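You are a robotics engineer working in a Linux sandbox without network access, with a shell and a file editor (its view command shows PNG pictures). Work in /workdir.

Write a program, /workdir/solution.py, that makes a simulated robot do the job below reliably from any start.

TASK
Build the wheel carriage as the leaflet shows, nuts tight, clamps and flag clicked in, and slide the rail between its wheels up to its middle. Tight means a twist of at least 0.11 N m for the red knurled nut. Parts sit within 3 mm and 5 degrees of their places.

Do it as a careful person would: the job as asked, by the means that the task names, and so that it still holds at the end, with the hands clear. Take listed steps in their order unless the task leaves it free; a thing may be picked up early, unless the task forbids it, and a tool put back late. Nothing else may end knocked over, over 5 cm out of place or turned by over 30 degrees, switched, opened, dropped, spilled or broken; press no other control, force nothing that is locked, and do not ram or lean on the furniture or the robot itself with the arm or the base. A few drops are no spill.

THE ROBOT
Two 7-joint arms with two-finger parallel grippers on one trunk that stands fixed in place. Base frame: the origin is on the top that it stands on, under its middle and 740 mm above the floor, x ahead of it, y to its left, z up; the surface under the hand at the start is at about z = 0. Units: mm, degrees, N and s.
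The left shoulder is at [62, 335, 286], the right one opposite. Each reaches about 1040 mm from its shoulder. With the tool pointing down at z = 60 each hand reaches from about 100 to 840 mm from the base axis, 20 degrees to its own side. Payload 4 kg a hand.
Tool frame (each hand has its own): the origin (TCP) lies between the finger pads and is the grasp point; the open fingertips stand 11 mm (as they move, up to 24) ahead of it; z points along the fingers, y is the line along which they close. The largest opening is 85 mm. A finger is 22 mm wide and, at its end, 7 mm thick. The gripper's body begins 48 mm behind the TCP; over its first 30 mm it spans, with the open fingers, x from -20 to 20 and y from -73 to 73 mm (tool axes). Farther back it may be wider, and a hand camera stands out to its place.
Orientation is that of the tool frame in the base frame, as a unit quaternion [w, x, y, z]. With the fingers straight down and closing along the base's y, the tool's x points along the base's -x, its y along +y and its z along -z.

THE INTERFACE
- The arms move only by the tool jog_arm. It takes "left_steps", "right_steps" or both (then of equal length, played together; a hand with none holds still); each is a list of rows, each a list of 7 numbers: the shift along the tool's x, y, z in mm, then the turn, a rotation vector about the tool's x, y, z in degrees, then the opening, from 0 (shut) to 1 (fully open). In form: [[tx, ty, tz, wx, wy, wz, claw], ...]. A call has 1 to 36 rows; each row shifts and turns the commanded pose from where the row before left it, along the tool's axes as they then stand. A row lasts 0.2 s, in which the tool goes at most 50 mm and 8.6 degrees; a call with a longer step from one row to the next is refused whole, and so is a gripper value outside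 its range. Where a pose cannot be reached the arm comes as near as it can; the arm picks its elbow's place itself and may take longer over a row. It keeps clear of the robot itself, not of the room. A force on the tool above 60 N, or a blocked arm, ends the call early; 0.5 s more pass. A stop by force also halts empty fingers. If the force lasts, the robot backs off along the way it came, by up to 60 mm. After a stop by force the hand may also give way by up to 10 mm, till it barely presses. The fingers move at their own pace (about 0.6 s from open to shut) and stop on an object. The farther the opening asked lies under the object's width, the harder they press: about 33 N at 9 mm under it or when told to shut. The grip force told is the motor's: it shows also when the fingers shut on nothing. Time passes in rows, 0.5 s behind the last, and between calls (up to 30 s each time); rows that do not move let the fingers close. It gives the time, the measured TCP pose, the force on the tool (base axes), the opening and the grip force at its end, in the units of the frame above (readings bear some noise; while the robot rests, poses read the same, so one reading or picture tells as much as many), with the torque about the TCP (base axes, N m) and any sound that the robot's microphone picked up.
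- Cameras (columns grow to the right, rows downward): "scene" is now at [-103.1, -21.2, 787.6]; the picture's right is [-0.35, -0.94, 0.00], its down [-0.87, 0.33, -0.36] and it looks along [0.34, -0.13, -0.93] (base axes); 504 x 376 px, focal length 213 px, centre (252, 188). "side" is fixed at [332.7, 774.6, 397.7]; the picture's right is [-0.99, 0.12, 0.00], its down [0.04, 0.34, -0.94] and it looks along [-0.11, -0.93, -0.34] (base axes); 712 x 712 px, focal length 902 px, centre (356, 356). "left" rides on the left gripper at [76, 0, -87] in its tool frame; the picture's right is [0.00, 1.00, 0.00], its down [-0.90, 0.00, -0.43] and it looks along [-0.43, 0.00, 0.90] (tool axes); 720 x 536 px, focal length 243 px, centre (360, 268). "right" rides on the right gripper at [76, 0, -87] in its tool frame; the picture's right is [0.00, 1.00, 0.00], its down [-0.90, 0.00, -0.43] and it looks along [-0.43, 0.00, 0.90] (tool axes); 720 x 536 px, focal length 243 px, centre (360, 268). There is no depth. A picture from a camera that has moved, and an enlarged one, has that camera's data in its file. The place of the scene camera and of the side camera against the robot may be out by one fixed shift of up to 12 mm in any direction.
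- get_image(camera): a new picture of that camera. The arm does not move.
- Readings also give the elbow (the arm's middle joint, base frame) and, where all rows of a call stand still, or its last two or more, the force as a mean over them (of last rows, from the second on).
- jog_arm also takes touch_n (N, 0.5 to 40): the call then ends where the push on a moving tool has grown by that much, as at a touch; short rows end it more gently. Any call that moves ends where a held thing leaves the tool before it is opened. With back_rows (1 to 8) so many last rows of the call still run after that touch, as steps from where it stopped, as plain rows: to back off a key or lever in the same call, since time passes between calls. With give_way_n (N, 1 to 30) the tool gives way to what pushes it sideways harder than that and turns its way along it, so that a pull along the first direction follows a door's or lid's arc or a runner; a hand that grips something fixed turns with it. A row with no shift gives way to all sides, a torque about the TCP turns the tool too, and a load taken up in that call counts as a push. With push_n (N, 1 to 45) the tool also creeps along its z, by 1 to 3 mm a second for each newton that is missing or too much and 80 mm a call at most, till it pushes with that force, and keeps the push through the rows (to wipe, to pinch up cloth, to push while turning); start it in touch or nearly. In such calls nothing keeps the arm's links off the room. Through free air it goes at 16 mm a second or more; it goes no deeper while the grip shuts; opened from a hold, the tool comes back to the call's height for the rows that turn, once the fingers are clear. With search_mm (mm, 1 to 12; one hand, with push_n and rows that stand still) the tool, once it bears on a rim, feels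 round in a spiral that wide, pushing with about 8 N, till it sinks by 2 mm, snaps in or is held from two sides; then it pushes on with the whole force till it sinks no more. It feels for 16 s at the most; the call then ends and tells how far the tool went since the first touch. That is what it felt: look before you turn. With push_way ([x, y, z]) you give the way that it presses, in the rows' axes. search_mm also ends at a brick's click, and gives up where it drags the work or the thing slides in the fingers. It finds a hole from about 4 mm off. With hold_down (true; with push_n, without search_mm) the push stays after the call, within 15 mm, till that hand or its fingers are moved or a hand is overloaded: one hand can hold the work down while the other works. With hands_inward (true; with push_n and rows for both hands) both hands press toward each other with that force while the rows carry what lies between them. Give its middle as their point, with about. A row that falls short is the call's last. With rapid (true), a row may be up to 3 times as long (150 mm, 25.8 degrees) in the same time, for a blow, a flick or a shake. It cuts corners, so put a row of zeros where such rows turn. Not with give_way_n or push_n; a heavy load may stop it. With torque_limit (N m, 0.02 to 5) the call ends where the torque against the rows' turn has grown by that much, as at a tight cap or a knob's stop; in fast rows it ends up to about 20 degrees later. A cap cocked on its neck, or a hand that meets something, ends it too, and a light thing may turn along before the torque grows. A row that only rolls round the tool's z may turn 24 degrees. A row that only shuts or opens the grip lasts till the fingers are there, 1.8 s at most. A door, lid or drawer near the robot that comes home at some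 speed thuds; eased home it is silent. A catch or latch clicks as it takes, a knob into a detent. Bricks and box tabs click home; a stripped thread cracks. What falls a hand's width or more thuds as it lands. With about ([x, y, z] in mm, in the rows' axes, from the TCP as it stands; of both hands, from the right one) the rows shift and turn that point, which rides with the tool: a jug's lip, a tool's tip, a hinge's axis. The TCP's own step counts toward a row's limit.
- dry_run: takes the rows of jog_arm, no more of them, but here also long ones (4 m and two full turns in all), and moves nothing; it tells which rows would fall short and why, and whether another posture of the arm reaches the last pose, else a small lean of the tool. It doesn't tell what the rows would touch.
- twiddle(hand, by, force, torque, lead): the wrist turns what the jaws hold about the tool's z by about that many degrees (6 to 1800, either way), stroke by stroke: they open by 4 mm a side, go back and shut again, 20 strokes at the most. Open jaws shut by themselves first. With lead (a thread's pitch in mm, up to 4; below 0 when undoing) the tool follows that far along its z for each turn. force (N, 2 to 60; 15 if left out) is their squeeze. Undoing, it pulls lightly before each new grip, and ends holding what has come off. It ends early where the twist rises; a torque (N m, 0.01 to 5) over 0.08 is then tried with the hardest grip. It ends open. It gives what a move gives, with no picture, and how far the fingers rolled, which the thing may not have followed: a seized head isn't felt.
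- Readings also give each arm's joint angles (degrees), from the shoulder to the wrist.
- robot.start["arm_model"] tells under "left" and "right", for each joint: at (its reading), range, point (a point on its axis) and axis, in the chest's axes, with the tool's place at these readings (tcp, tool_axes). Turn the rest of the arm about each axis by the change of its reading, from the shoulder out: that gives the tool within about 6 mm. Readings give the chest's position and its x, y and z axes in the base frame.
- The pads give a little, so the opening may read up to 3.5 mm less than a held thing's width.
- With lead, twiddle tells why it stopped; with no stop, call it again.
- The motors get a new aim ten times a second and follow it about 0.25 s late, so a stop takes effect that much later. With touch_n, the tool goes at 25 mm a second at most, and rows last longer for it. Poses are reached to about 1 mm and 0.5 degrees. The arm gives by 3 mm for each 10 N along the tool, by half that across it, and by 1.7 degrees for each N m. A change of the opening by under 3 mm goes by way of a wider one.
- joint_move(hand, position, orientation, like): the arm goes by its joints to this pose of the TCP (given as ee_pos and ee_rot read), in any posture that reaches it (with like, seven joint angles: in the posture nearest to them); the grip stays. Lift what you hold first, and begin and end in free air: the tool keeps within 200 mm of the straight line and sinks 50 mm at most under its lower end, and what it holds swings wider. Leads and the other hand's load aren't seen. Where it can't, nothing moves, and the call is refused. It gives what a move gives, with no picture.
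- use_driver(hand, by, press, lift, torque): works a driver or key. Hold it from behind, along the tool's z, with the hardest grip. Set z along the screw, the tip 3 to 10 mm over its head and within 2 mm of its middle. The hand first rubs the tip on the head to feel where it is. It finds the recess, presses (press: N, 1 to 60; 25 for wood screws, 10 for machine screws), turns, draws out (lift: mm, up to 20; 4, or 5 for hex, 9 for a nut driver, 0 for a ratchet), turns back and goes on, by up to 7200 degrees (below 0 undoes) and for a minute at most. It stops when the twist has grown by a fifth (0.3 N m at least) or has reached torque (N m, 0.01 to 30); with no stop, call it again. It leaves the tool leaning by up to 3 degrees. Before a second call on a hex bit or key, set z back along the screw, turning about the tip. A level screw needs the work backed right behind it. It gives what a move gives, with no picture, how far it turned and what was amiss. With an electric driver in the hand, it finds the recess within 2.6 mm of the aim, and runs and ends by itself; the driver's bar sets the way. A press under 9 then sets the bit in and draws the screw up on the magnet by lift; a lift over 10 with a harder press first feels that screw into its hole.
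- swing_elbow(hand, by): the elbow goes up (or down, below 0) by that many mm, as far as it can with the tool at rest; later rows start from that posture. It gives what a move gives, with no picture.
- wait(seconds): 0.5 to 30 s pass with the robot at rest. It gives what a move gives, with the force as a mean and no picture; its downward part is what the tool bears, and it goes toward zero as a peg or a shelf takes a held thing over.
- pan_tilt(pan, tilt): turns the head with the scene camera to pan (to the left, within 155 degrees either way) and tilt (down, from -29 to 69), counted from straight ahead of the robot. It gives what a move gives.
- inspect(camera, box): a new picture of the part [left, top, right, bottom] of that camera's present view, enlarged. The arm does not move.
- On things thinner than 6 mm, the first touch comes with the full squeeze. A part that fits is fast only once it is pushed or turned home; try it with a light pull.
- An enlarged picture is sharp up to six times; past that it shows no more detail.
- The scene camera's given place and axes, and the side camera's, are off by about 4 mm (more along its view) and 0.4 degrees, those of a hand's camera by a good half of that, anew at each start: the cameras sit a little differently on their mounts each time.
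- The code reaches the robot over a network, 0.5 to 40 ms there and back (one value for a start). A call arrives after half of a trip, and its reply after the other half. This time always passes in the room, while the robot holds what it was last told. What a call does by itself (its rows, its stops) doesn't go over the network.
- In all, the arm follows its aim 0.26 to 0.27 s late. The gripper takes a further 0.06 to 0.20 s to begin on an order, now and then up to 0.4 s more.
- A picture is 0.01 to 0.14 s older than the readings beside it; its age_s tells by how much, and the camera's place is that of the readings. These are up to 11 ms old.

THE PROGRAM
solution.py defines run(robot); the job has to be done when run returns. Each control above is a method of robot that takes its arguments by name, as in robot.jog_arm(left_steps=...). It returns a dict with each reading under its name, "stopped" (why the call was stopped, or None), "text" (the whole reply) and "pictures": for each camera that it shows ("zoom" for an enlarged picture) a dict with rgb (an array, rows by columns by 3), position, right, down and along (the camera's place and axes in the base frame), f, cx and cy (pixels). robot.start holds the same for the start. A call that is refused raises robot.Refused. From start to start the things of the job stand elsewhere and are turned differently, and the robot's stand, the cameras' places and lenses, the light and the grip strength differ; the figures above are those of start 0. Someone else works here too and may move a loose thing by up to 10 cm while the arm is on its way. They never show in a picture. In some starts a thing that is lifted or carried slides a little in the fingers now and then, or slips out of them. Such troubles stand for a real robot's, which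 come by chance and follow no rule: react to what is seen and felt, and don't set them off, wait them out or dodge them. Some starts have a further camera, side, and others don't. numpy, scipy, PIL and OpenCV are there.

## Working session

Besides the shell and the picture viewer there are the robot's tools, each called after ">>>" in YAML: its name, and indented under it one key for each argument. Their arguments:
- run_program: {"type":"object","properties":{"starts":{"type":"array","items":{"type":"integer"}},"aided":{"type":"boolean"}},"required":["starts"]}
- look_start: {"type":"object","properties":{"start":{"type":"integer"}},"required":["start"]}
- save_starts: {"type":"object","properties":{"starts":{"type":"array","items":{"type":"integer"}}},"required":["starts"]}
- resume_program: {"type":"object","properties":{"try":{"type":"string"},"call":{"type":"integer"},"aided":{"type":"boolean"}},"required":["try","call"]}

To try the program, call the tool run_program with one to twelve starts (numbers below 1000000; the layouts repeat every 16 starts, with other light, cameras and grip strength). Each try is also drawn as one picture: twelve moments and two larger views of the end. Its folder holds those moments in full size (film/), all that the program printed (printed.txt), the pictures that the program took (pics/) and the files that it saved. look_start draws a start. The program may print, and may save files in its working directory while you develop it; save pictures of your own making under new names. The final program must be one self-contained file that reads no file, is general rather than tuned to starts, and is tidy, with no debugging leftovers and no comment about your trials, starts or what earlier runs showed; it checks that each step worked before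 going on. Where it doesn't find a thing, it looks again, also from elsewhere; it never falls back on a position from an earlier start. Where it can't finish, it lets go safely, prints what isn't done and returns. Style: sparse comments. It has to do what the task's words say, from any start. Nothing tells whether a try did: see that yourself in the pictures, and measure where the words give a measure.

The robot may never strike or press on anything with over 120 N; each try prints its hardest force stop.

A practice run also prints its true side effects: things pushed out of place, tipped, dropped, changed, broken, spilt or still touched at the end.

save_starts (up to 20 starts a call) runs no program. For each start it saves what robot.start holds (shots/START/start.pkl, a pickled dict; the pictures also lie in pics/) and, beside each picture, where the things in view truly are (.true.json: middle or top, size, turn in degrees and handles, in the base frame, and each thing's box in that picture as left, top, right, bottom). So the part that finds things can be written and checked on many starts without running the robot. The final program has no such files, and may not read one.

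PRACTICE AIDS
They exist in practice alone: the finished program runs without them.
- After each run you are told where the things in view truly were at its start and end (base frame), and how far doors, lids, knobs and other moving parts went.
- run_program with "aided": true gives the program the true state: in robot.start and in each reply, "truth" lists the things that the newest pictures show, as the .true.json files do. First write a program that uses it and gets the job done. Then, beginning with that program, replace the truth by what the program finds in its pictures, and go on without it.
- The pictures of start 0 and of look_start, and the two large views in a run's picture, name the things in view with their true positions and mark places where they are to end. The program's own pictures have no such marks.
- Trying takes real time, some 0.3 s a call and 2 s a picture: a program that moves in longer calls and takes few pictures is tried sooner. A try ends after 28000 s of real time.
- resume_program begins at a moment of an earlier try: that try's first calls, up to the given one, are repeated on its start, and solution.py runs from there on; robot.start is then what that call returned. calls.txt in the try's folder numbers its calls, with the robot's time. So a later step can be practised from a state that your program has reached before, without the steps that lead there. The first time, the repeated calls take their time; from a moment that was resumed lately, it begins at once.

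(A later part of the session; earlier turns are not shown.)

```bash
cd /workdir && cat dev/p3_room.py dev/p4_things.py
```

```text
# ---------------------------------------------------------------- the room

BOLTS = np.array([[0, -20.9], [22, 20.9], [-22, 20.9]])
BOLT_TIP = 64.0
JIG_BASE = block(123.4, 99.3, 1.8, 5.2, 4)
JIG_SCREWS = [lathe((3.3, 5), (2.5, 7), centre=(u, v)) for u in (55.5, -55.5) for v in (43.3, -43.3)]
FAR = 40.0


class Solid:
    """A prism with round corners; its pose is that of the middle of its foot."""

    def __init__(self, pose, length, width, height, radius=0.0, berth=0.0):
        self.inverse, self.height, self.radius, self.berth = inv(pose), height, radius, berth
        self.core = np.array([length, width]) / 2 - radius
        self.corners = moved(pose, block(length, width, 0, height, radius))
        self.low, self.high = self.corners.min(0) - FAR - berth, self.corners.max(0) + FAR + berth

    def gap(self, points, steep=1.0):
        p = moved(self.inverse, points)
        q = abs(p[..., :2]) - self.core
        side = norm(np.maximum(q, 0), axis=-1) + np.minimum(q.max(-1), 0) - self.radius
        return np.maximum(side, steep * (abs(p[..., 2] - self.height / 2) - self.height / 2)) - self.berth


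def post(pose, radius, height, berth=0.0):
    return Solid(pose, 2 * radius, 2 * radius, height, radius, berth)


def gaps(solids, poses, shape, steep=1.0):
    """How far a shape stays from the solids and the bench at each pose. Gaps in height count steep times."""
    poses = np.array(poses)
    points = shape[:, :3] @ poses[:, :3, :3].transpose(0, 2, 1) + poses[:, None, :3, 3]
    gap = points[..., 2] * steep
    low, high = (points - shape[:, 3:]).min(1), (points + shape[:, 3:]).max(1)
    for solid in solids:
        near = np.all((high > solid.low) & (low < solid.high), 1)
        if near.any():
            gap[near] = np.minimum(gap[near], solid.gap(points[near], steep))
    return np.minimum((gap - shape[:, 3]).min(1), FAR)


def trunk(arms):
    """The robot's mast and the columns of its arms."""
    return [post(shift(), 52, 42, 3), post(shift(), 42, 87, 4), Solid(shift(-25, 0, 86), 192, 52, 22, 0, 5),
            post(shift(-10, 0, 106) @ turn(y=-14.7), 18, 330, 15), post(shift(*MAST, 400), 40, 450, 15),
            *(post(shift(*arm.shoulder[:2]), 52, 350, 12) for arm in arms)]


def stencil(length, width, yaw, step, size):
    return paint(np.zeros((size, size), np.float32), moved(turn(z=yaw), oblong(length, width, 0))[:, :2] / step + size / 2)


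def find_jig(view, around, half, step):
    """The jig is a grey oblong with bare bench round it. Its y axis points away from the robot."""
    tint, shown = view.flat(shift(*around, 5), half, step)
    bench = bench_tint(tint[shown])
    grey = np.float32(shown & (tint[..., 1] < 0.5 * bench[1]) & (tint[..., 0] < bench[0]) & (tint[..., 2] < bench[2] - 0.1))
    wood = np.float32(~shown | (tint[..., 1] > 0.65 * bench[1]) & (tint[..., 2] > bench[2] - 0.7))
    size, best = int(120 / step) * 2 + 1, (0.0, None)
    for yaw in np.arange(-180, 0, step):
        inner = stencil(120, 96, yaw, step, size)
        ring = stencil(160, 136, yaw, step, size) - stencil(126, 102, yaw, step, size)
        score = cv2.filter2D(grey, -1, inner / inner.sum()) * cv2.filter2D(wood, -1, ring / ring.sum())
        _, top, _, cell = cv2.minMaxLoc(score)
        if top > best[0]:
            best = top, level(*(around + (np.array(cell) - np.array(score.shape[::-1]) // 2) * step), 0, yaw)
    return best[1] if best[0] > 0.7 else None


def bench_edge(view, jig, distance, half, length):
    """The middle of a straight edge beyond the jig where the bench gives way to something pale."""
    step, best = 2.0, (0.0, None)
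    for yaw in np.arange(-12, 12.1, 0.75):
        frame = jig @ level(0, distance, 0, yaw)
        tint, shown = view.flat(frame, half, step)
        limit = 0.65 * bench_tint(tint[shown])[1]
        pale, wood = np.float32(shown & (tint[..., 1] < limit) & (tint[..., 0] > -0.05)), np.float32(tint[..., 1] >= limit)
        edge = (np.roll(pale, -1, 0) + np.roll(pale, -5, 0)) * (np.roll(wood, 1, 0) + np.roll(wood, 4, 0)) / 4
        edge[:6] = edge[-6:] = 0
        _, top, _, cell = cv2.minMaxLoc(cv2.blur(edge, (int(length / step), 1), borderType=cv2.BORDER_CONSTANT))
        if top > best[0]:
            best = top, frame @ shift(*(np.array(cell) - np.array(edge.shape[::-1]) // 2) * step)
    return best[1] if best[0] * length > 150 else None


def find_furniture(view, jig):
    """The leaflet on its stand and the wall behind it."""
    foot, wall = bench_edge(view, jig, 230, (440, 90), 420), bench_edge(view, jig, 430, (800, 100), 1600)
    if foot is None or wall is None:
        return None
    return [Solid(foot @ turn(x=-31) @ shift(y=100), 440, 200, 325, 0, 4), Solid(wall @ shift(y=100), 4000, 200, 1500, 0, 10)]

# ---------------------------------------------------------------- the parts

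Grip = collections.namedtuple("Grip", "direction width length low high lowest price along", defaults=[0.0, 0.0])


def ramp(x, low, high):
    return np.clip((x - low) / (high - low), 0, 1)


class Kind:
    """A kind of part, in a frame at the middle of its underside.

    solids: convex bodies; cue: what shows their outline; marks: outlines on its faces, as (normal, outlines, cue).
    looks: from a pixel's tint against the bench's to its likeness. period: after what turn it is the same; 0 if round.
    grips: pairs of faces that the pads may take, with the lowest place of the fingertips.
    tumbles: the other ways in which it can lie.
    """

    def __init__(self, name, count, solids, cue, looks, period, grips, marks=(), tumbles=()):
        self.name, self.count, self.solids, self.cue, self.looks, self.period = name, count, solids, cue, looks, period
        self.grips, self.marks = grips, list(marks)
        corners = np.vstack(solids)
        self.size = np.ptp(corners, axis=0)
        self.middle = self.size[2] / 2 * UP
        self.radius = norm(corners[:, :2], axis=1).max()
        self.ring, self.large, self.grey = period <= 60, self.radius > 30, cue in (None, "grey", "dark")
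        self.skin = np.unique(np.round(np.vstack([corners * [t, 1, 1] for t in (1, 0.7, 0.35, 0)]) / 2), axis=0) * 2
        self.rests = [(self.resting(shift()), period)] + [(self.resting(T), 360) for T in tumbles]

    def bottom(self, pose):
        return moved(pose, np.vstack(self.solids))[:, 2].min()

    def resting(self, T):
        T = T @ shift(*-self.middle)
        return raised(T, -self.bottom(T))

    def copies(self, pose):
        """The poses that look the same."""
        return [pose @ turn(z=angle) for angle in range(0, 360, self.period or 15)]


def pale(r, y, light):
    return ramp(-y, 0.08, 0.2) * (abs(r) < 0.35)


def ivory(r, y, light):
    """Lighter or warmer than the grey tray."""
    return ramp(y + 0.25 * np.maximum(light + 0.15, 0), -0.35, -0.3) * ramp(-y, 0.09, 0.15) * ramp(light, -0.9, -0.5) * (abs(r) < 0.3)


def blue(r, y, light):
    return ramp(-r, 0.3, 0.45) * ramp(-y, 0.5, 0.6)


def on_both_ends(radius, height, cue):
    return [(UP, [disc(radius, height)], cue), (-UP, [disc(radius, 0)], cue)]


SIDE, END, HEAD = turn(y=90), turn(x=90), turn(x=180)
FLAG_SLOT, CLAMP_SLOTS = (0, 18.56), [(29, -14), (-29, -14)]
SLOTS = [oblong(7.9, 4.2, 6, centre=FLAG_SLOT), *(oblong(5.1, 11.1, 6, centre=c) for c in CLAMP_SLOTS)]
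GROOVE = np.array([[-1.6, 10, 11], [1.6, 10, 11], [1.6, 10, 19], [-1.6, 10, 19]])

SPACER = Kind("round spacer", 5, [lathe((5.5, 0), (5.8, 0.3), (5.8, 9.7), (5.5, 10))], "grey", pale, 0,
              [Grip(0, 11.7, 4, 0, 10, 1.2)], on_both_ends(3.2, 10, "dark"), [SIDE])
HEX = Kind("hex spacer", 1, [lathe((6.9, 0), (6.9, 9.7), (6.5, 10), corners=6, phase=30)], "brass",
           lambda r, y, light: ramp(y - r, 0.1, 0.2) * (r < 0.3), 60,
           [Grip(90, 12, 7, 0, 10, 1.2), Grip(0, 13.6, 3, 0, 10, 1.2, 8)], on_both_ends(3.2, 10, "dark"), [SIDE])
WHEEL = Kind("guide wheel", 3, [lathe((9.7, 0), (12, 2.3), (12, 7.7), (9.7, 10))], "dark",
             lambda r, y, light: np.maximum(ramp(-light, 0.5, 0.8) * (abs(r) < 0.35), pale(r, y, light)), 0,
             [Grip(0, 24, 4, 2, 8, 1.2)], on_both_ends(8, 10, "light"), [SIDE])
NUT = Kind("red knurled nut", 3, [lathe((8.65, 4.5), (8.65, 12)), lathe((5, 0), (5, 4.5))], "red",
           lambda r, y, light: ramp(r, 0.3, 0.5) * (y < -0.1), 0,
           [Grip(0, 18, 4, 4, 12, 2.5)], on_both_ends(3.1, 12, "dark"), [SIDE, HEAD, turn(y=51)])
CLAMP = Kind("belt clamp", 2, [brick(13, 20, 6, 19.8, 0.6), brick(4.2, 10, 0, 7, 0.4)], "red",
             lambda r, y, light: ramp(r, 0.25, 0.4) * (y > -0.05), 180,
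             [Grip(a, width, length, 6, 20, lowest) for a, width, length in ((0, 20, 13), (90, 13, 20)) for lowest in (9, 13.5)],
             [(UP, [oblong(3.6, 18, 20)], "dark"), *((heading(a), [moved(turn(z=a - 90), GROOVE)], "dark") for a in (90, -90))],
             [SIDE, END, HEAD])
FLAG = Kind("sensor flag", 1, [brick(14, 12, 6, 16.8, 0.7), brick(11.9, 2, 16, 29.8, 0.5), brick(6.7, 3.5, 0, 7, 0.4)], None, ivory, 180,
            [Grip(0, 12, 14, 6, 17, 8.5), Grip(90, 14, 12, 6, 17, 8.5)], tumbles=[SIDE, END])
PLATE = Kind("top plate", 1, [block(80, 58, 0, 6, 1)], "blue", blue, 360,
             [Grip(a, 58, 18, 0, 6, lowest, 2 * (lowest > 0) + abs(along) / 8, along)
              for a in (0, 180) for lowest in (-5, 1) for along in (0, -20, 20)],
             [(UP, [*(disc(3.14, 6, centre=b) for b in BOLTS), *SLOTS], "dark")])
RAIL = Kind("slotted rail", 1, [np.vstack([block(200, 18, 0, 20), block(200, 19.6, 1, 19)])], "blue", blue, 180, [Grip(0, 20, 18, 0, 20, 2, along=-62)])
KINDS = [RAIL, PLATE, WHEEL, NUT, CLAMP, HEX, SPACER, FLAG]
SURE = 1.25


class Thing:
    """A loose part. While it is held, hold is the tool's pose in its frame."""

    def __init__(self, kind, pose, score=0.0):
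        self.kind, self.pose, self.score, self.hold, self.examined = kind, pose, score, None, False

    @property
    def middle(self):
        return moved(self.pose, self.kind.middle)

    @property
    def tilt(self):
        return angle_between(self.pose[:3, 2], UP)

    def meets(self, other):
        return norm((self.middle - other.middle)[:2]) < (40 if self.kind is other.kind and self.kind.large else 11)

    @property
    def bodies(self):
        return [moved(self.pose, solid) for solid in self.kind.solids]

    @property
    def solid(self):
        size = self.kind.size
        return Solid(self.pose, *size, radius=min(size[:2]) / 2 * self.kind.ring, berth=0.5)


def match(view, kind, near, floors, reach):
    """Scores the ways in which a part could rest within reach of a point. Gives unlike (score, pose), the best first."""
    extent = norm(kind.size)
    per_mm = min(45 / extent + 0.5, view.pixels_per_mm(near))
    shrink = per_mm / view.pixels_per_mm(near)
    half, slack, rim = int(0.8 * extent * per_mm) + 6, int(reach * per_mm) + 1, 2 * int(1.5 * per_mm + 0.5) + 1
    corner = view.project(near) * shrink - half - slack
    window = cv2.warpAffine(cv2.GaussianBlur(view.likeness(kind), (0, 0), 0.4 / shrink),
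                            np.c_[shrink * np.eye(2), (shrink - 1) / 2 - corner], (2 * (half + slack),) * 2)
    if kind.ring:
        window = cv2.morphologyEx(window, cv2.MORPH_CLOSE, blob(4 * per_mm - 0.5))
    found = []
    for floor, (number, (rest, period)) in itertools.product(floors, enumerate(kind.rests)):
        height = floor + moved(rest, kind.middle)[2]
        start = view.onto(view.project(near), height)
        for yaw in np.arange(0, period or 1, min(12, 400 / extent)):
            T = level(*start[:2], floor, yaw) @ rest
            inner = np.zeros((2 * half,) * 2, np.float32)
            for solid in kind.solids:
                paint(inner, view.project(moved(T, solid)) * shrink - corner - slack)
            ring = cv2.dilate(inner, np.ones((rim, rim))) - inner
            _, score, _, cell = cv2.minMaxLoc(cv2.matchTemplate(window, inner / inner.sum() - 0.7 * ring / ring.sum(), cv2.TM_CCORR))
            there = view.onto(view.project(start) + (np.array(cell) - slack) / shrink, height)
            found.append((score + 0.08 * (number == 0), shift(*there - start) @ T, (number, floor), yaw, period or 1))
    best = []
    for one in sorted(found, key=lambda one: -one[0]):
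        alike = [other for other in best if other[2] == one[2]]
        if len(alike) < 2 and all(abs(wrap(one[3] - other[3], one[4])) > 40 for other in alike):
            best.append(one)
    return [one[:2] for one in best if one[0] > best[0][0] - 0.2]


def spot(view, kinds, covers, floors, least=0.55):
    """The parts that a picture shows whole. floors(kind, point) gives the levels on which one may rest."""
    hidden, found = view.hidden(covers), []
    hidden[[0, -1]] = hidden[:, [0, -1]] = True
    for kind in kinds:
        mask = np.uint8(view.likeness(kind) > 0.5)
        mask = cv2.morphologyEx(mask, cv2.MORPH_OPEN, np.ones((3, 3) if kind is not FLAG else (5, 5)))
        mask = cv2.morphologyEx(mask, cv2.MORPH_CLOSE, np.ones((7, 7)))
        for contour in cv2.findContours(mask, cv2.RETR_EXTERNAL, cv2.CHAIN_APPROX_NONE)[0]:
            rim = contour[:, 0]
            near = np.r_[cv2.minAreaRect(np.float32(view.onto(rim + 0.5, kind.middle[2])[:, :2]))[0], kind.middle[2]]
            area = cv2.contourArea(contour) / view.pixels_per_mm(near) ** 2 / np.prod(np.sort(kind.size)[1:])
            if 0.2 < area < 3 and hidden[rim[:, 1], rim[:, 0]].mean() < 0.03 and norm(near - view.eye) < 600:
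                ways = match(view, kind, near, floors(kind, near), 6)
                score, pose = max(ways, key=lambda way: way[0] + 0.2 * (kind.ring and way[1][2, 2] > 0.9))
                if score > least + 0.15 * kind.large:
                    found.append(Thing(kind, pose, score))
    return found


def refine(views, kind, pose, doubt, axes=None, reaches=(2.5, 1.2, 0.5), covers=()):
    """Fits a part's pose to the pictures. doubt: how far it may be out along and about the given axes."""
    frame = at(shift() if axes is None else axes, moved(pose, kind.middle))
    free, rest = np.flatnonzero(doubt), inv(frame) @ pose

    def pose_of(x):
        step = np.zeros(6)
        step[free] = x
        return frame @ shift(*step[:3]) @ turn(*step[3:]) @ rest

    shape = [(kind.solids, None if kind.grey and views[0].erased else kind.cue)] + facing(views, kind, pose)
    x, share = fit_edges(views, shape, pose_of, np.zeros(len(free)), reaches, lambda x: 0.4 * x / np.array(doubt)[free], covers)
    return share, pose_of(x)


def refit(view, kind, pose, offsets, doubt, axes):
    """The best of the fits that begin at these offsets along the given axes."""
    fits = [refine([view], kind, shift(*axes[:3, :3] @ offset) @ pose, doubt, axes) for offset in offsets]
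    return max(fits, key=lambda fit: fit[0] - 0.01 * norm(fit[1][:3, 3] - pose[:3, 3]))


def facing(views, kind, pose):
    """The marks that all the cameras see."""
    return [(outlines, cue) for normal, outlines, cue in kind.marks
            if all(angle_between(view.eye - pose[:3, 3], pose[:3, :3] @ normal) < 55 for view in views)]


def in_and_round(view, image, pose, solids):
    """The means of a map of the picture inside some bodies and just outside them."""
    inner, shown = np.zeros(image.shape, np.uint8), ~view.hidden()
    for solid in solids:
        paint(inner, view.project(moved(pose, solid)))
    rim = 2 * int(1.5 * view.pixels_per_mm(pose[:3, 3]) + 0.5) + 1
    outer = cv2.dilate(inner, np.ones((rim, rim))) > inner
    return [image[part & shown].sum() / max((part & shown).sum(), 30) for part in (inner > 0, outer)]


def presence(view, kind, pose):
    """From 0 to 1, how well the picture shows the part at this pose."""
    inside, outside = in_and_round(view, view.likeness(kind), pose, kind.solids)
    return inside - 0.7 * outside


def marked(view, kind, pose):
    """How clearly the part's marks stand out."""
    return max((np.clip(np.subtract(*in_and_round(view, view.cue(cue), pose, outlines)), 0, 0.3)
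                for outlines, cue in facing([view], kind, pose)), default=0.0)


def locate(views, kind, near, floors):
    """A part near a point, or None. With several views it may lie askew and at any height.

    A grey part on the jig is dim to see; it is fitted from more starts and should rest where it is borne.
    """
    def fit(start, lifting, tilting):
        spins = kind.period or abs(start[2, 2]) < 0.5
        if tilting and kind.large:
            share, pose = refine(views, kind, start, [6, 6, 10, 12 * (kind is PLATE), 12, 10], start, (8, 6, 4, 2, 1, 0.5))
        else:
            doubt = [3, 3, 4 * lifting, 3 * tilting, 3 * tilting, 10 * bool(spins)]
            share, pose = refine(views, kind, start, doubt, reaches=(3 + kind.radius / 30, 2, 1, 0.5))
        score = np.mean([presence(view, kind, pose) + marked(view, kind, pose) for view in views])
        score += 0.05 * pose[2, 2] - 0.05 * np.clip(min(levels) - 1.5 - kind.bottom(pose), 0, 3)
        if dim:
            off = min(abs(kind.bottom(pose) - z) for z in floors(kind, moved(pose, kind.middle), 1.5))
            score += 0.3 * share - 0.15 * lifting - 0.08 * min(off, 4)
        return Thing(kind, pose, score + 0.5 * share)

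    several, dim, levels = len(views) > 1, kind.grey and views[0].erased, floors(kind, near)
    starts = [start for view in views for score, start in match(view, kind, near, levels, 12) if score > 0.4 - 0.1 * dim]
    fits = [(fit(start, several, several), start) for start in starts]
    if dim and several:
        fits += [(fit(shift(*aside) @ start, False, False), start) for start in starts for aside in (np.zeros(3), *disc(3, 0, 4))]
    thing, start = max(fits, key=lambda one: one[0].score, default=(None, None))
    if thing is None or thing.score < (0.95 if kind.ring and not dim else 0.7):
        return None
    if several and not dim and angle_between(thing.pose[2, :3], start[2, :3]) < (2 if kind.large else 5):
        thing = fit(shift(*thing.middle) @ swing_to(thing.pose[:3, :3] @ start[2, :3], UP) @ shift(*-thing.middle) @ thing.pose, True, False)
    thing.pose = raised(thing.pose, max(min(levels) - kind.bottom(thing.pose), 0))
    return thing
```

```bash
cd /workdir && cat dev/p5_cell.py
```

```text
# ---------------------------------------------------------------- getting about

Option = collections.namedtuple("Option", "price arm poses opening part hold grip", defaults=[None] * 4)


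def bolt_shapes(lows):
    return [lathe((2.55, low), (2.55, BOLT_TIP - 1), (1.55, BOLT_TIP), corners=16, centre=b)
            for b, low in zip(BOLTS, lows) if low < BOLT_TIP]


def shortage(have, want):
    return np.maximum(want - have, 0) / want


class Cell:
    """The two arms, what stands round them, and how they get about. One arm works while the other is parked."""

    def __init__(self, robot):
        self.robot = robot
        self.arms = [Arm(robot, "right"), Arm(robot, "left")]
        self.trunk, self.furniture = trunk(self.arms), []
        self.things, self.held = [], None
        self.wanted = {kind: kind.count for kind in KINDS}
        self.jig, self.fixtures = None, []
        self.built, self.tops, self.carriage_height = [], [16.0] * 3, 68

    def known(self, only=None):
        """The loose parts: the likeliest of those seen. Where two kinds claim a spot, the plainer one has it."""
        chosen = []
        for thing in sorted(self.things, key=lambda thing: (not thing.examined, KINDS.index(thing.kind), -thing.score)):
            if sum(other.kind is thing.kind for other in chosen) < self.wanted[thing.kind] and not any(map(thing.meets, chosen)):
                chosen.append(thing)
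        return [thing for thing in chosen if only in (None, thing.kind)]

    def mounted(self):
        """The parts that are built in; built has them in the carriage's frame."""
        return [Thing(thing.kind, self.arm.carriage @ thing.pose) for thing in self.built]

    def at_jig(self, point, reach):
        return Solid(self.jig, 124, 100, 300).gap(np.r_[point[:2], 150]) < reach

    def surroundings(self, but=None):
        loose = [thing.solid for thing in self.known() if thing is not but and thing is not self.held]
        return [*self.trunk, *self.furniture, *self.fixtures, Solid(self.jig, 124, 100, 5.5), *loose]

    def solids(self, but=None):
        """Everything that stands in the way, with the carriage as one block."""
        return [*self.surroundings(but), Solid(self.jig, 92, 70, self.carriage_height)]

    def carriage_solids(self, thing, bolt=None):
        """The same with the carriage in detail, but for the bolt that the fingers straddle."""
        C = self.arm.carriage
        guides = [Solid(C @ shift(a * u, b * v), length, width, 20) for a in (1, -1) for b in (1, -1)
                  for u, v, length, width in ((43, 26, 5, 18), (36.5, 32, 12, 5))]
        bolts = [post(C @ shift(*b), 2.6, BOLT_TIP) for k, b in enumerate(BOLTS) if k != bolt]
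        return [*self.surroundings(thing), Solid(C, 80, 58, 16), *guides, *bolts, *(other.solid for other in self.mounted())]

    def shape(self, arm):
        hand = hand_shape(round(max(arm.opening, arm.width)))
        if self.held is None or arm is not self.arm:
            return hand
        points = moved(inv(self.held.hold), self.held.kind.skin)
        return np.vstack([hand, np.c_[points, np.zeros(len(points))]])

    def routes(self, arm, goal, least):
        """Ways to a pose on which the hand stays clear, the lowest first."""
        start, solids, shape = arm.aim, self.solids(), self.shape(arm)
        wanted = min(15, gaps(solids, [start, goal], shape).min() - 3)
        for via in ([], [self.jig[:3, 3]]):
            for height in [h for h in (0, 115, 150, 200, 260, 340, 400) if h >= least]:
                a, b = (arm.within_reach(raised(T, height - T[2, 3])) if height > T[2, 3] else T for T in (start, goal))
                middle = [arm.within_reach(downward([*p[:2], max(height, 150)], bearing(p - arm.shoulder))) for p in via]
                poses = arm.steps(start, a, 30) + [a] if a is not start else []
                for p, q in itertools.pairwise([a, *middle, b]):
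                    poses += arm.sweep(p, q)
                poses += [b] + arm.steps(b, goal, 30) if b is not goal else []
                halves = [arm.steps(p, q, 20)[0] for p, q in itertools.pairwise([start, *poses])]
                if gaps(solids, poses + halves, shape).min() >= wanted:
                    yield poses

    def elbow_room(self, arm, joints):
        return gaps(self.furniture, [shift()], arm.links(joints))[0]

    def first_leg(self, arm, poses):
        """The part of a way that can be gone before the elbow has to be lifted. None if lifting would not do."""
        def fine(joints):
            return arm.leeway(joints) > 2 and self.elbow_room(arm, joints) >= room and abs(joints[2]) < twist

        room, twist = min(25, self.elbow_room(arm, arm.joints) - 3), max(50, abs(arm.joints[2]) + 10)
        joints, lifts = arm.joints, []
        for k, (last, T) in enumerate(itertools.pairwise([arm.aim, *poses])):
            joints = arm.track(joints, T)
            if not fine(joints):
                joints = arm.track(arm.posture(last)[0], T)
                lifts.append(k)
                if not fine(joints) or len(lifts) > 3:
                    return None
        return poses[:max(lifts[0] - 3, 0)] if lifts else poses

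    def right_elbow(self, arm, swing=True):
        """Brings the elbow up: by a move of the joints at a height where there is room for it, else by a swing."""
        solids, shape = self.solids(), self.shape(arm)
        for height in (190, 280, 400):
            top = arm.within_reach(raised(arm.aim, max(height - arm.aim[2, 3], 0)))
            rise = arm.steps(arm.aim, top, 30)
            line = np.linspace(functools.reduce(arm.track, rise, arm.joints), arm.posture(top)[0], 12)
            if (arm.leeway(line[0]) > 0 and gaps(solids, rise, shape).min() > min(10, gaps(solids, [arm.aim], shape)[0] - 3)
                    and gaps(solids, [arm.chain(joints)[2] for joints in line], shape).min() > 25
                    and min(self.elbow_room(arm, joints) for joints in line) > min(15, self.elbow_room(arm, arm.joints) - 3)
                    and not arm.follow(rise) and arm.jump(top)):
                return
        if swing:
            arm.swing_elbow()

    def go(self, goal, then=(), arm=None):
        """Takes an arm to a pose from which it can go on through the poses then. False if there is no way."""
        arm, heights = arm or self.arm, [0, 150, 260]
        if abs(arm.joints[2]) > 35:
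            self.right_elbow(arm)
        for _ in range(6):
            ways = (poses[:-1] + arm.steps([arm.aim, *poses][-2], goal, 12, 4) for poses in self.routes(arm, goal, heights[0]))
            way, leg = next(((way, leg) for way in ways if (leg := self.first_leg(arm, way)) is not None), (None, None))
            if way is None:
                return False
            if leg and not arm.can_follow(leg):
                del heights[0]
                if not heights:
                    return False
                continue
            arm.parked = False
            if leg and (stopped := arm.follow(leg, 1)):
                raise Trouble(f"the {arm.side} arm was stopped on its way: {stopped}")
            if leg is way:
                arm.settle(1.5)
                return not then or arm.can_follow(list(then))
            self.right_elbow(arm)
        return False

    def unfold(self, arm):
        """An arm that stands bent the other way round is brought into the usual posture."""
        if arm.joints[1] < 0 and abs(wrap(arm.joints[0] - arm.posture(arm.pose)[0][0])) > 90:
            arm.line(raised(arm.aim, 400 - arm.aim[2, 3]))
            self.right_elbow(arm)

    def park(self, arm):
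        if arm.parked:
            return
        spots = [downward([*(arm.shoulder + 230 * heading(a))[:2], 400], a) for a in arm.sign * np.array([80, 55, 30, 0, -25, -45, -60])]
        room = gaps(self.furniture, spots, hand_shape(85))
        if not any(self.go(spots[k], arm=arm) for k in np.argsort(-room, kind="stable") if room[k] > 15):
            raise Trouble(f"the {arm.side} arm finds no way to its rest")
        if abs(arm.joints[2]) > 12:
            self.right_elbow(arm, swing=False)
        arm.parked, arm.rest = True, arm.aim[:3, 3]

    def use(self, arm):
        if arm is not self.arm:
            self.park(self.arm)
            self.arm = arm

    def usable(self):
        return [self.arm] if self.held else [arm for arm in self.arms if arm.carriage is not None]

    def effort(self, arm, poses, change=2.5):
        """A price for working through these poses, or None if the arm cannot."""
        margin = min(arm.posture(T)[1] for T in poses)
        if margin < 0:
            return None
        turning = abs(wrap(bearing(poses[0][:2, 0]) - bearing(arm.aim[:2, 0])))
        other = self.arms[arm is self.arms[0]]
        apart = min(norm((arm.reach(T) + arm.shoulder - other.rest)[:2]) for T in poses)
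        return 2 * shortage(margin, 25) + 12 * shortage(apart, 170) + (turning / 400 if arm is self.arm else change)

    def take_best(self, options):
        """Goes to the first pose of the cheapest option that is within reach."""
        for _ in range(10):
            if not options:
                break
            best = min(options, key=lambda option: option.price)
            self.use(best.arm)
            best.arm.opening = best.opening or best.arm.opening
            if self.go(best.poses[0], best.poses[1:]):
                return best

            def likeness(other):
                return (other.arm is best.arm) * (0.3 + 3 * np.exp(-norm(rotvec(inv(other.poses[0]) @ best.poses[0])) / 25))

            options = [other._replace(price=other.price + likeness(other)) for other in options if other is not best]
        return None

    def view_from(self, point, distance, yaw=None, aside=40.0, arms=None):
        """Brings a hand camera to bear on a point, from the side of yaw if that can be."""
        options = []
        for arm in arms or self.usable():
            outward = bearing(point - arm.shoulder)
            poses = [(abs(swing) / 25 + (0 if yaw is None else abs(wrap(a - yaw)) / 25),
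                      shift(*point) @ turn(*swing * heading(outward + 90)) @ downward([0, 0, 0], a) @ shift(-aside, 0, -distance))
                     for a in (yaw or 0) + np.arange(0, 360, 30) for swing in (0, -12, 12, -25, 25, -38)]
            poses = [(price + effort, T) for price, T in poses if (effort := self.effort(arm, [T])) is not None]
            if poses:
                room = gaps(self.solids(), [T for _, T in poses], self.shape(arm))
                options += [Option(price + 3 * shortage(gap, 25), arm, [T]) for (price, T), gap in zip(poses, room) if gap > 5]
        return self.take_best(options) is not None

    def find_workplace(self):
        picture = self.robot.start["pictures"]["scene"]
        for pan in (-25, 25, 0, None):
            view = View(picture)
            self.jig = find_jig(view, np.array([400, 0]), (340, 600), 4)
            self.furniture = None if self.jig is None else find_furniture(view, self.jig)
            if self.furniture:
                return
            if pan is not None:
                for arm in self.arms:
                    arm.follow(arm.sweep(arm.aim, arm.within_reach(at(arm.aim, [*(arm.aim[:2, 3] + arm.shoulder[:2]) / 2, 480]))))
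                self.robot.pan_tilt(pan=pan, tilt=65)
                picture = self.robot.get_image(camera="scene")["pictures"]["scene"]
        raise Trouble("the jig and the leaflet are not to be seen")

    def calibrate(self, arm):
        """Finds the jig and how the arm's camera sits, from pictures taken round the jig."""
        views, outward = [], bearing(self.jig[:3, 3] - arm.shoulder)
        for yaw, distance, aside in ((110, 135, 60), (35, 110, 15), (-35, 135, 60), (-110, 110, 15)):
            if self.view_from(self.jig[:3, 3] + 20 * UP, distance, outward + arm.sign * -yaw, aside, [arm]):
                views.append(arm.look(self.jig[:3, 3] + 15 * UP, 200))
                if len(views) == 1:
                    seen = find_jig(views[0], self.jig[:2, 3], (110, 110), 1.5)
                    self.jig = self.jig if seen is None else seen
        if len(views) < 3:
            return False

        def adjust(x):
            for view in views:
                view.correct(x[3:])

        fits = [fit_edges(views, [([JIG_BASE], "grey"), (bolt_shapes([16] * 3), "light")], lambda x: level(x[0], x[1], 0, x[2]),
                          [*self.jig[:2, 3], bearing(self.jig[:2, 0]) + flip, *np.zeros(6)], [5, 2.5, 1, 0.5],
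                          lambda x: np.r_[x[3:6] / 5, x[6:] / 0.6], adjust=adjust) for flip in (0, 180)]
        x, share = max(fits, key=lambda fit: fit[1])
        if share < 0.5:
            return False
        arm.camera_error = x[3:]
        arm.bench = bench_tint(tints(views[0].rgb))
        arm.carriage = level(x[0], x[1], 0, x[2])
        self.jig = level(x[0], x[1], 0, wrap(x[2] + 90, 180) - 90)
        return True
```

```bash
cd /workdir && cat dev/p6_handling.py
```

```text
# ---------------------------------------------------------------- finding and holding parts

PAD = 11.0
MOST_LEAN = 60.0
Place = collections.namedtuple("Place", "paths solids floor")
Place.__doc__ = """Where a part is to go: its poses on each way there, what stands near, and the lowest level for the fingertips."""


class Slipped(Trouble):
    """The part has left the fingers."""


def pads_on_face(grip, angle, floors):
    """Lays the pads on a part's faces, turned by an angle about the closing line, with their tips above the floors.

    A floor is the row (normal, -level) in the part's frame. Gives the tool's pose in that frame and a price.
    """
    T = downward([0, 0, 0], grip.direction, angle)
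    x, y, z = T[:3, :3].T
    middle = grip.along * heading(grip.direction) + (grip.low + grip.high) / 2 * UP
    face = np.array([a * grip.length * heading(grip.direction) + b * (grip.high - grip.low) * UP
                     for a, b in itertools.product(np.linspace(-0.5, 0.5, 9), repeat=2)])
    aside = np.arange(-9, 9.1)
    depth = np.full(len(aside), (face @ z).max() + 2)
    for *normal, offset in floors:
        height = (middle + aside[:, None] * x) @ normal + offset - PAD * abs(x @ normal) - (grip.width / 2 + 8) * abs(y @ normal)
        depth = np.minimum(depth, height / -(z @ normal))
    covered = (ramp(PAD - abs(face @ x - aside[:, None]), 0, 2) * ramp(depth[:, None] - face @ z, 0, 2)).mean(1)
    k = np.argmax(covered - 0.02 * abs(aside))
    tips = middle + aside[k] * x + depth[k] * z
    return at(T, tips - tip_length(grip.width) * z), grip.price + 2 * (1 - covered[k]) + 40 * max(0.3 - covered[k], 0)


def floor_in(pose, height):
    """A level of the room in a part's frame."""
    return pose[2] - [0, 0, 0, height]


class Handler(Cell):
    """Finds loose parts, picks them up and puts them down."""

    def __init__(self, robot):
        super().__init__(robot)
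        self.tray, self.bad_grasps = None, []
        self.span = self.grasped = self.source = self.lost = None

    def floors(self, kind, point, slack=8.0):
        """The levels on which a part within slack of a point may rest."""
        if self.at_jig(point, 10):
            C = self.arm.carriage
            solids = [Solid(self.jig, 124, 100, 5.2), Solid(C, 80, 58, 16), *(thing.solid for thing in self.mounted()),
                      *(post(C @ shift(*b), 0, BOLT_TIP) for b in BOLTS if kind in (PLATE, NUT))]
            tops = [(round(solid.corners[:, 2].max()), solid.gap(np.r_[point[:2], solid.corners[:, 2].mean()], 99)) for solid in solids]
            least = max((top for top, gap in tops if gap < 3 - slack and top < BOLT_TIP), default=0)
            return sorted({top for top, gap in [*tops, (0, 0)] if gap < slack + 25 * kind.large and top >= least})
        if kind is PLATE:
            return [15, 0]
        if self.tray is None:
            return [5.5, 0] if kind in (CLAMP, FLAG) else [0]
        return [5.5] if self.tray.gap(np.r_[point[:2], 2]) < 0 else [0]

    def look_for(self, kind, point, span):
        """A picture round a point. Near the jig, what could be taken for a part of this kind is painted out."""
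        view, C = self.arm.look(point, span), self.arm.carriage
        layers = [(body, thing.kind is PLATE and kind.grey) for thing in self.mounted() for body in thing.bodies
                  if kind.grey or thing.kind.cue == kind.cue]
        if kind.grey:
            layers = [(moved(self.jig, block(123.4, 99.3, 0, 5.2, 4)), True), *((moved(self.jig, body), False) for body in JIG_SCREWS),
                      (moved(C, block(90, 68, 5, 16)), True), (moved(C, oblong(78, 56, 16)), True),
                      *layers, *((moved(C, body), False) for body in bolt_shapes(self.tops))]
        if layers and self.at_jig(point, 30):
            view.erase(layers, kind is WHEEL)
        return view

    def add(self, found):
        for thing in found:
            rivals = [other for other in self.things if other.kind is thing.kind and thing.meets(other)]
            if norm((thing.middle - self.jig[:3, 3])[:2]) < 600 and all(thing.score > other.score for other in rivals):
                self.things = [other for other in self.things if other not in rivals] + [thing]

    def scan(self, point, yaw=None):
        """Notes the parts that lie on the bench round a point."""
        if self.view_from(point, 230, yaw):
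            covers = [solid.corners for solid in (*self.trunk, *self.furniture[:1], Solid(self.jig, 84, 62, 64))]
            self.add(spot(self.arm.look(point, 340), [kind for kind in KINDS if self.wanted[kind]], covers, self.floors))
            if self.wanted[RAIL] and not self.known(RAIL):
                self.add(spot(self.arm.picture(), [RAIL], covers, self.floors))

    def scan_jig(self, kind, yaw):
        """Notes the parts of a kind that lie on the jig or right beside it."""
        point = self.jig[:3, 3] + 20 * UP
        self.arm.opening = FULL_OPENING
        if self.view_from(point, 150 + 60 * kind.large, yaw, 60):
            found = spot(self.look_for(kind, point, 200 + 2 * kind.size[0]), [kind], [], self.floors, 0.4)
            self.add(thing for thing in found if self.at_jig(thing.middle, 15 + kind.radius))

    def lookouts(self, wider=False):
        """Points round the jig from above which the bench is seen."""
        cells = [(-230, -110), (-230, 110), (0, 110), (230, 110), (230, -110), (0, -110)]
        if wider:
            cells = [(-115, 0), (115, 0), (400, 0), (400, 240), (400, -240), (115, -240), (-115, -240), (-400, -240), (-400, 0), (-400, 240)]
        return [moved(self.jig, [u, v, 0]) for u, v in cells]

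    def survey(self):
        for point in self.lookouts():
            self.scan(point)
        plate = self.find(PLATE)
        if plate.pose[2, 3] > 10:
            frame = level(*plate.pose[:2, 3], 0, bearing(plate.pose[:2, 0]))
            self.tray = Solid(frame @ shift(36), 160, 70, 5.5)
            self.fixtures = [self.tray, Solid(frame, 60, 40, 15),
                             *(Solid(frame @ shift(u, v), 10, 12, 12) for u, v in ((65, -16), (100, -16), (82, 20)))]

    def examine(self, thing):
        """Looks at a part from close by, and from a second side unless it plainly lies flat. It may turn out to be another."""
        kind, near, views, seen = thing.kind, thing.middle, [], None
        self.arm.opening, cramped = max(self.arm.opening, 36), self.at_jig(near, 10)
        distance = max(130 if kind.large else 90, (self.carriage_height + 50 - near[2]) * cramped)
        for _ in range(2):
            yaw = bearing(self.arm.aim[:2, 0]) + 90 * np.sign(-self.arm.sign * self.arm.joints[6] or 1) if views else None
            if not self.view_from(near, distance, yaw, 20 * cramped, [self.arm] if views else None):
                break
            views.append(self.look_for(kind, near, max(3 * kind.radius, 80)))
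            seen = locate(views, kind, near, self.floors)
            if not cramped:
                if seen is None or (kind.large or kind.ring and seen.tilt < 1) and seen.score > SURE + 0.35 * (kind is PLATE):
                    break
                near = seen.middle
        if seen is None:
            return False
        if kind.grey and seen.score < SURE and not cramped:
            rivals = [locate(views, other, near, self.floors) for other in KINDS if other.grey and other is not kind and self.wanted[other]]
            seen = max(filter(None, [seen, *rivals]), key=lambda one: one.score)
        thing.kind, thing.pose, thing.score, thing.examined = seen.kind, seen.pose, 1 + seen.score, True
        return seen.kind is kind

    def searches(self, kind):
        """Looks round, a picture at a time: first where the last part fell, then on the jig and ever farther off."""
        yaw, fell = bearing(self.arm.aim[:2, 0]), [self.lost.middle * [1, 1, 0]] if self.lost and self.lost.kind is kind else []
        yield from (self.scan(point) for point in fell if not self.at_jig(point, 20))
        yield self.scan_jig(kind, None)
        points = self.lookouts()
        while points:
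            yield self.scan(points.pop(np.argmin([norm(point - self.arm.aim[:3, 3]) for point in points])))
        yield self.scan_jig(kind, yaw + 90)
        yield from (self.scan(point) for point in self.lookouts(wider=True))
        yield self.scan_jig(kind, yaw - 90)
        yield from (self.scan(point, bearing(point) + 90) for point in self.lookouts())

    def find(self, kind):
        """A loose part of a kind, seen from close by. Where parts are missing, they are searched for."""
        failures = []
        for searched, _ in enumerate(itertools.chain([None], self.searches(kind))):
            while len(known := self.known(kind)) == self.wanted[kind] or known and searched >= 9:
                thing = min(known, key=lambda thing: norm(thing.middle - self.jig[:3, 3]))
                near = thing.middle
                repeated = sum(norm((near - other)[:2]) < 12 for other in failures)
                if repeated < 2 + searched // 10 and self.examine(thing):
                    self.lost = None
                    return thing
                if thing.kind is kind:
                    self.things.remove(thing)
                    failures.append(near)
                    if not repeated and len(failures) < 4 and not self.at_jig(near, 10):
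                        self.scan(near * [1, 1, 0])
        raise Trouble(f"no {kind.name} is to be found")

    def holds(self, thing, place):
        """The ways to hold a part where it lies and at a place, as (price, poses that it may count as, hold, grip)."""
        kind, goal, found = thing.kind, place.paths[0][-1], []
        copies = kind.copies(thing.pose)
        grips = kind.grips + [grip._replace(price=grip.price + 3, along=grip.along + aside)
                              for grip in kind.grips for aside in (-6, 6) if not kind.large]
        for poses, grip in itertools.product([copies] if thing.tilt < 0.1 else [[T] for T in copies], grips):
            pose, own = poses[0], np.array([0, 0, 1, -grip.lowest])
            if abs(pose[2, :3] @ heading(grip.direction + 90)) > 0.3 + 0.2 * kind.large:
                continue
            floors = [floor_in(pose, 1.2), own if thing.tilt < 20 else floor_in(pose, kind.bottom(pose) + 1.2),
                      own if place.floor is None else floor_in(goal, place.floor)]
            for angle in np.arange(-180, 180, 11.25):
                way = downward([0, 0, 0], grip.direction, angle)[:3, 2]
                leans = np.array([angle_between(T[:3, :3] @ way, -UP) for T in (pose, goal)])
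                if leans.max() < MOST_LEAN:
                    hold, price = pads_on_face(grip, angle, floors)
                    found.append((price + leans.mean() / 9 + leans[1] / 20 * (place.floor is None), poses, hold, grip))
        return sorted(found, key=lambda one: one[0])

    def ways(self, paths, hold, opening, solids, change, slack=0.0):
        """The options of taking a hand along one of a part's paths."""
        options, shape = [], hand_shape(round(opening))
        for path in paths:
            poses = [T @ hold for T in path]
            efforts = [(arm, effort) for arm in self.usable() if (effort := self.effort(arm, poses, change)) is not None]
            if efforts and (gap := gaps(solids, [raised(T, slack) for T in poses], shape, 5).min()) > -slack / 2:
                options += [Option(effort + 3 * shortage(gap, 5), arm, poses, part=path[-1]) for arm, effort in efforts]
        return options

    def grasps(self, thing, place):
        """The options of picking a part up so that the same hand can bring it to a place."""
        options, cramped = [], self.at_jig(thing.middle, 25 + 30 * thing.kind.large)
        solids = self.carriage_solids(thing) if cramped else self.solids(but=thing)
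        body = np.c_[thing.kind.skin, np.zeros(len(thing.kind.skin))]
        for price, poses, hold, grip in self.holds(thing, place):
            if price > min((option.price + 1.5 for option in options), default=22):
                break
            picks, backs = [], (90, 60, 40, 20, 0) if cramped else (35, 0)
            paths = [[shift(*-back * (T @ hold)[:3, 2]) @ raised(T, 12 + 6 * cramped) for back in backs] + [T] for T in poses]
            paths = [path for path in paths if not cramped or gaps(solids, path[:-1], body).min() > -1.5]
            for room, extra in ((14, 0), (8, 1), (4, 4)):
                picks += [way._replace(price=way.price + extra, opening=grip.width + room)
                          for way in self.ways(paths, hold, grip.width + room, solids, 2.5)]
                if min((way.price for way in picks), default=9) < 1:
                    break
            puts = self.ways(place.paths, hold, grip.width + 8, place.solids, 0.2) if picks else []
            for pick in picks:
                if onward := [put.price for put in puts if put.arm is pick.arm]:
                    again = sum(3 * np.exp(-norm(rotvec(inv(T) @ pick.poses[-1])) / 30)
                                for T in self.bad_grasps if norm(T[:3, 3] - pick.poses[-1][:3, 3]) < 20)
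                    options.append(pick._replace(price=price + pick.price + min(onward) + again, hold=hold, grip=grip))
        return options

    def bench_place(self, thing, rest, drop=0.0):
        """Free spots on the bench, within easy reach, where a part can be put down."""
        spots = [self.jig @ shift(u, v) for u in range(-280, 281, 35) for v in range(-175, 176, 35)]
        room = gaps(self.solids(but=thing), spots, np.c_[disc(thing.kind.radius + 8, 3, 16), np.zeros(16)], 20)
        prices = [4 * shortage(gap, FAR) + norm(T[:3, 3] - thing.middle) / 200 + norm(T[:3, 3] - self.jig[:3, 3]) / 200
                  + 8 * shortage(min(norm((T[:3, 3] - arm.shoulder)[:2]) for arm in self.arms), 300) + 50 * (gap < 10)
                  for T, gap in zip(spots, room)]
        chosen = []
        for k in np.argsort(prices):
            if len(chosen) < 3 and all(norm(spots[k][:3, 3] - T[:3, 3]) > 100 for T in chosen):
                chosen.append(spots[k])
        ends = [raised(T, drop) @ turn(z=yaw) @ rest for T in chosen for yaw in range(0, 360, 30)]
        return Place([[raised(T, 25), T] for T in ends], self.solids(but=thing), 1.2)

    def pick(self, thing, options):
        """Closes the fingers on a part and lifts it."""
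        kind, best = thing.kind, self.take_best(options)
        if best is None:
            raise Trouble(f"the {kind.name} cannot be reached")
        arm, (above, *_, near, grasp), grip = best.arm, best.poses, best.grip
        touched = arm.follow(arm.steps(above, near, 5) + arm.steps(near, grasp, 3), 2, touch_n=5)
        if touched and arm.pose[2, 3] > grasp[2, 3] + 2:
            self.bad_grasps += [grasp, grasp @ turn(z=180)]
            raise Trouble(f"the fingers met something above the {kind.name}")
        view = self.look_for(kind, thing.middle, max(2.4 * kind.radius, 45))
        share, pose = refit(view, kind, best.part, [np.zeros(3), *disc(2, 0, 4)], [1.5, 1.5, 0, 0, 0, 3 * bool(kind.period)], shift())
        if any(other.solid.gap(np.linspace(view.eye, thing.middle, 30)).min() < 0 for other in self.mounted()):
            pose = best.part
        elif share + presence(view, kind, pose) / 2 < 0.55 or norm(pose[:3, 3] - best.part[:3, 3]) > 4.5:
            raise Trouble(f"the {kind.name} is not between the fingers")
        part = inv(view.tool) @ pose
        middle, closing = moved(part, kind.middle), part[:3, :3] @ heading(grip.direction + 90)
        square = swing_to(closing, [0, np.sign(closing[1]), 0])
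        self.grasped = arm.grip(0)
        if not grip.width - 4 < self.grasped < grip.width + 1.5:
            arm.grip(best.opening)
            raise Trouble(f"the fingers did not close on the {kind.name} as they should")
        self.things = [other for other in self.things if not thing.meets(other)]
        thing.hold = inv(shift(middle[0], 0, middle[2]) @ square @ shift(*-middle) @ part)
        self.held, self.span, self.source = thing, grip.width, pose
        arm.follow(arm.steps(arm.aim, near, 4) + arm.steps(near, above, 18))
        self.still_held()

    def still_held(self):
        thing = self.held
        thing.pose = self.arm.pose @ inv(thing.hold)
        if self.arm.width < self.grasped - 4:
            self.held, self.lost = None, thing
            raise Slipped(f"the {thing.kind.name} slipped out of the fingers")

    def regrip(self, pose):
        """Feels for the part that has just slipped at a pose below the hand, and holds it again if it is there."""
        arm, grasp = self.arm, pose @ self.lost.hold
        arm.grip(self.span + 10)
        arm.line(at(grasp, [*grasp[:2, 3], arm.aim[2, 3]]), 4, 1)
        if arm.line(grasp, 3, 1, touch_n=4) and arm.pose[2, 3] > grasp[2, 3] + 2:
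            return False
        if abs(arm.grip(self.span - 5) - self.grasped) > 2:
            return False
        arm.grip(0)
        self.held, self.lost = self.lost, None
        self.still_held()
        return True

    def check_hold(self, view):
        """Measures how the part sits in the fingers now."""
        thing, kind = self.held, self.held.kind
        pose, axes = view.tool @ inv(thing.hold), turn(z=bearing(view.tool[:2, 1]))
        share, seen = refine([view], kind, pose, [0.3, 1, 0, 0, 0, 0], axes)
        if norm(seen[:3, 3] - pose[:3, 3]) > 1 or share < 0.4:
            fits = [refine([view], kind, raised(pose, -sunk), [0.3, 0.7, 4, 4, 0, 0], axes) for sunk in (0, 3, 6)]
            slid = max(fits, key=lambda fit: fit[0] + presence(view, kind, fit[1]))
            share, seen = slid if slid[0] > max(share + 0.15, 0.55) else (share, seen)
        if share > 0.25:
            thing.hold = inv(seen) @ view.tool

    def carry(self, place):
        """Takes the held part to the start of one of a place's paths. Gives its pose at the end."""
        self.still_held()
        try:
            best = self.take_best(self.ways(place.paths, self.held.hold, self.span + 8, place.solids, 0, 3))
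        finally:
            self.still_held()
        if best is None:
            raise Trouble(f"the {self.held.kind.name} cannot be brought to its place")
        return best.part

    def lower(self, pose, pace, force):
        """Takes the held part towards a pose till it touches. Gives the height that it then has above the pose."""
        self.arm.line(pose @ self.held.hold, pace, 1, touch_n=force)
        self.still_held()
        return self.held.pose[2, 3] - pose[2, 3]

    def let_go(self, rise):
        self.arm.grip(self.span + 8)
        self.held = None
        self.arm.line(raised(self.arm.aim, rise), 15)

    def put_down(self, place):
        thing, pose = self.held, self.carry(place)
        self.check_hold(self.arm.look(thing.middle, max(2.4 * thing.kind.radius, 45)))
        self.lower(raised(pose, -3 * (thing.kind.bottom(pose) < 1)), 2, 3)
        self.let_go(45)
        thing.pose = raised(thing.pose, -thing.kind.bottom(thing.pose))
        self.things.append(thing)

    def relay(self, thing):
        """Grasps and a place on the bench that set a part upright, or else lay it where that can be done."""
        kind = thing.kind
        rest = kind.rests[int(thing.tilt > 135 and not kind.large)][0]
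        places = [self.bench_place(thing, rest, drop) for drop in (0, 7)[:1 + kind.ring]]
        options, place = min(((self.grasps(thing, place), place) for place in places),
                             key=lambda one: min((option.price for option in one[0]), default=np.inf))
        for _, (pose, *_), hold, grip in self.holds(thing, places[-1])[:4]:
            if options:
                break
            place = self.bench_place(thing, kind.resting(at(pose, [0, 0, 0])))
            if paths := [path for path in place.paths
                         if any(way.price < 1 for way in self.ways([path], hold, grip.width + 14, place.solids, 0, 1))]:
                place = place._replace(paths=paths)
                options = self.grasps(thing, place)
        return options, place

    def fetch(self, kind, place_for):
        """Picks up a part for a place. One that lies wrongly or out of the way is first put down elsewhere."""
        for _ in range(6):
            thing = self.find(kind)
            if kind.ring and kind is not NUT and thing.tilt > 150:
                thing.pose = thing.pose @ shift(*kind.middle) @ HEAD @ shift(*-kind.middle)
            if thing.tilt < 30 and (options := self.grasps(thing, place_for(thing))):
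                return self.pick(thing, options)
            options, place = self.relay(thing)
            self.pick(thing, options)
            self.put_down(place)
        raise Trouble(f"the {kind.name} cannot be taken the right way up")

    def back_off(self):
        """Draws the hand clear and puts down what it holds."""
        arm = self.arm
        if self.held is None:
            arm.grip(min(max(arm.opening, arm.width + 6), FULL_OPENING))
        arm.line(arm.within_reach(raised(arm.aim, max(125 - arm.aim[2, 3], 0))), 5, 1, touch_n=15)
        if self.held is not None:
            with contextlib.suppress(Trouble):
                self.put_down(self.bench_place(self.held, self.held.kind.rests[0][0]))
        if self.held is not None:
            self.put_down(Place([[raised(self.source, 25), self.source]], [], None))
```

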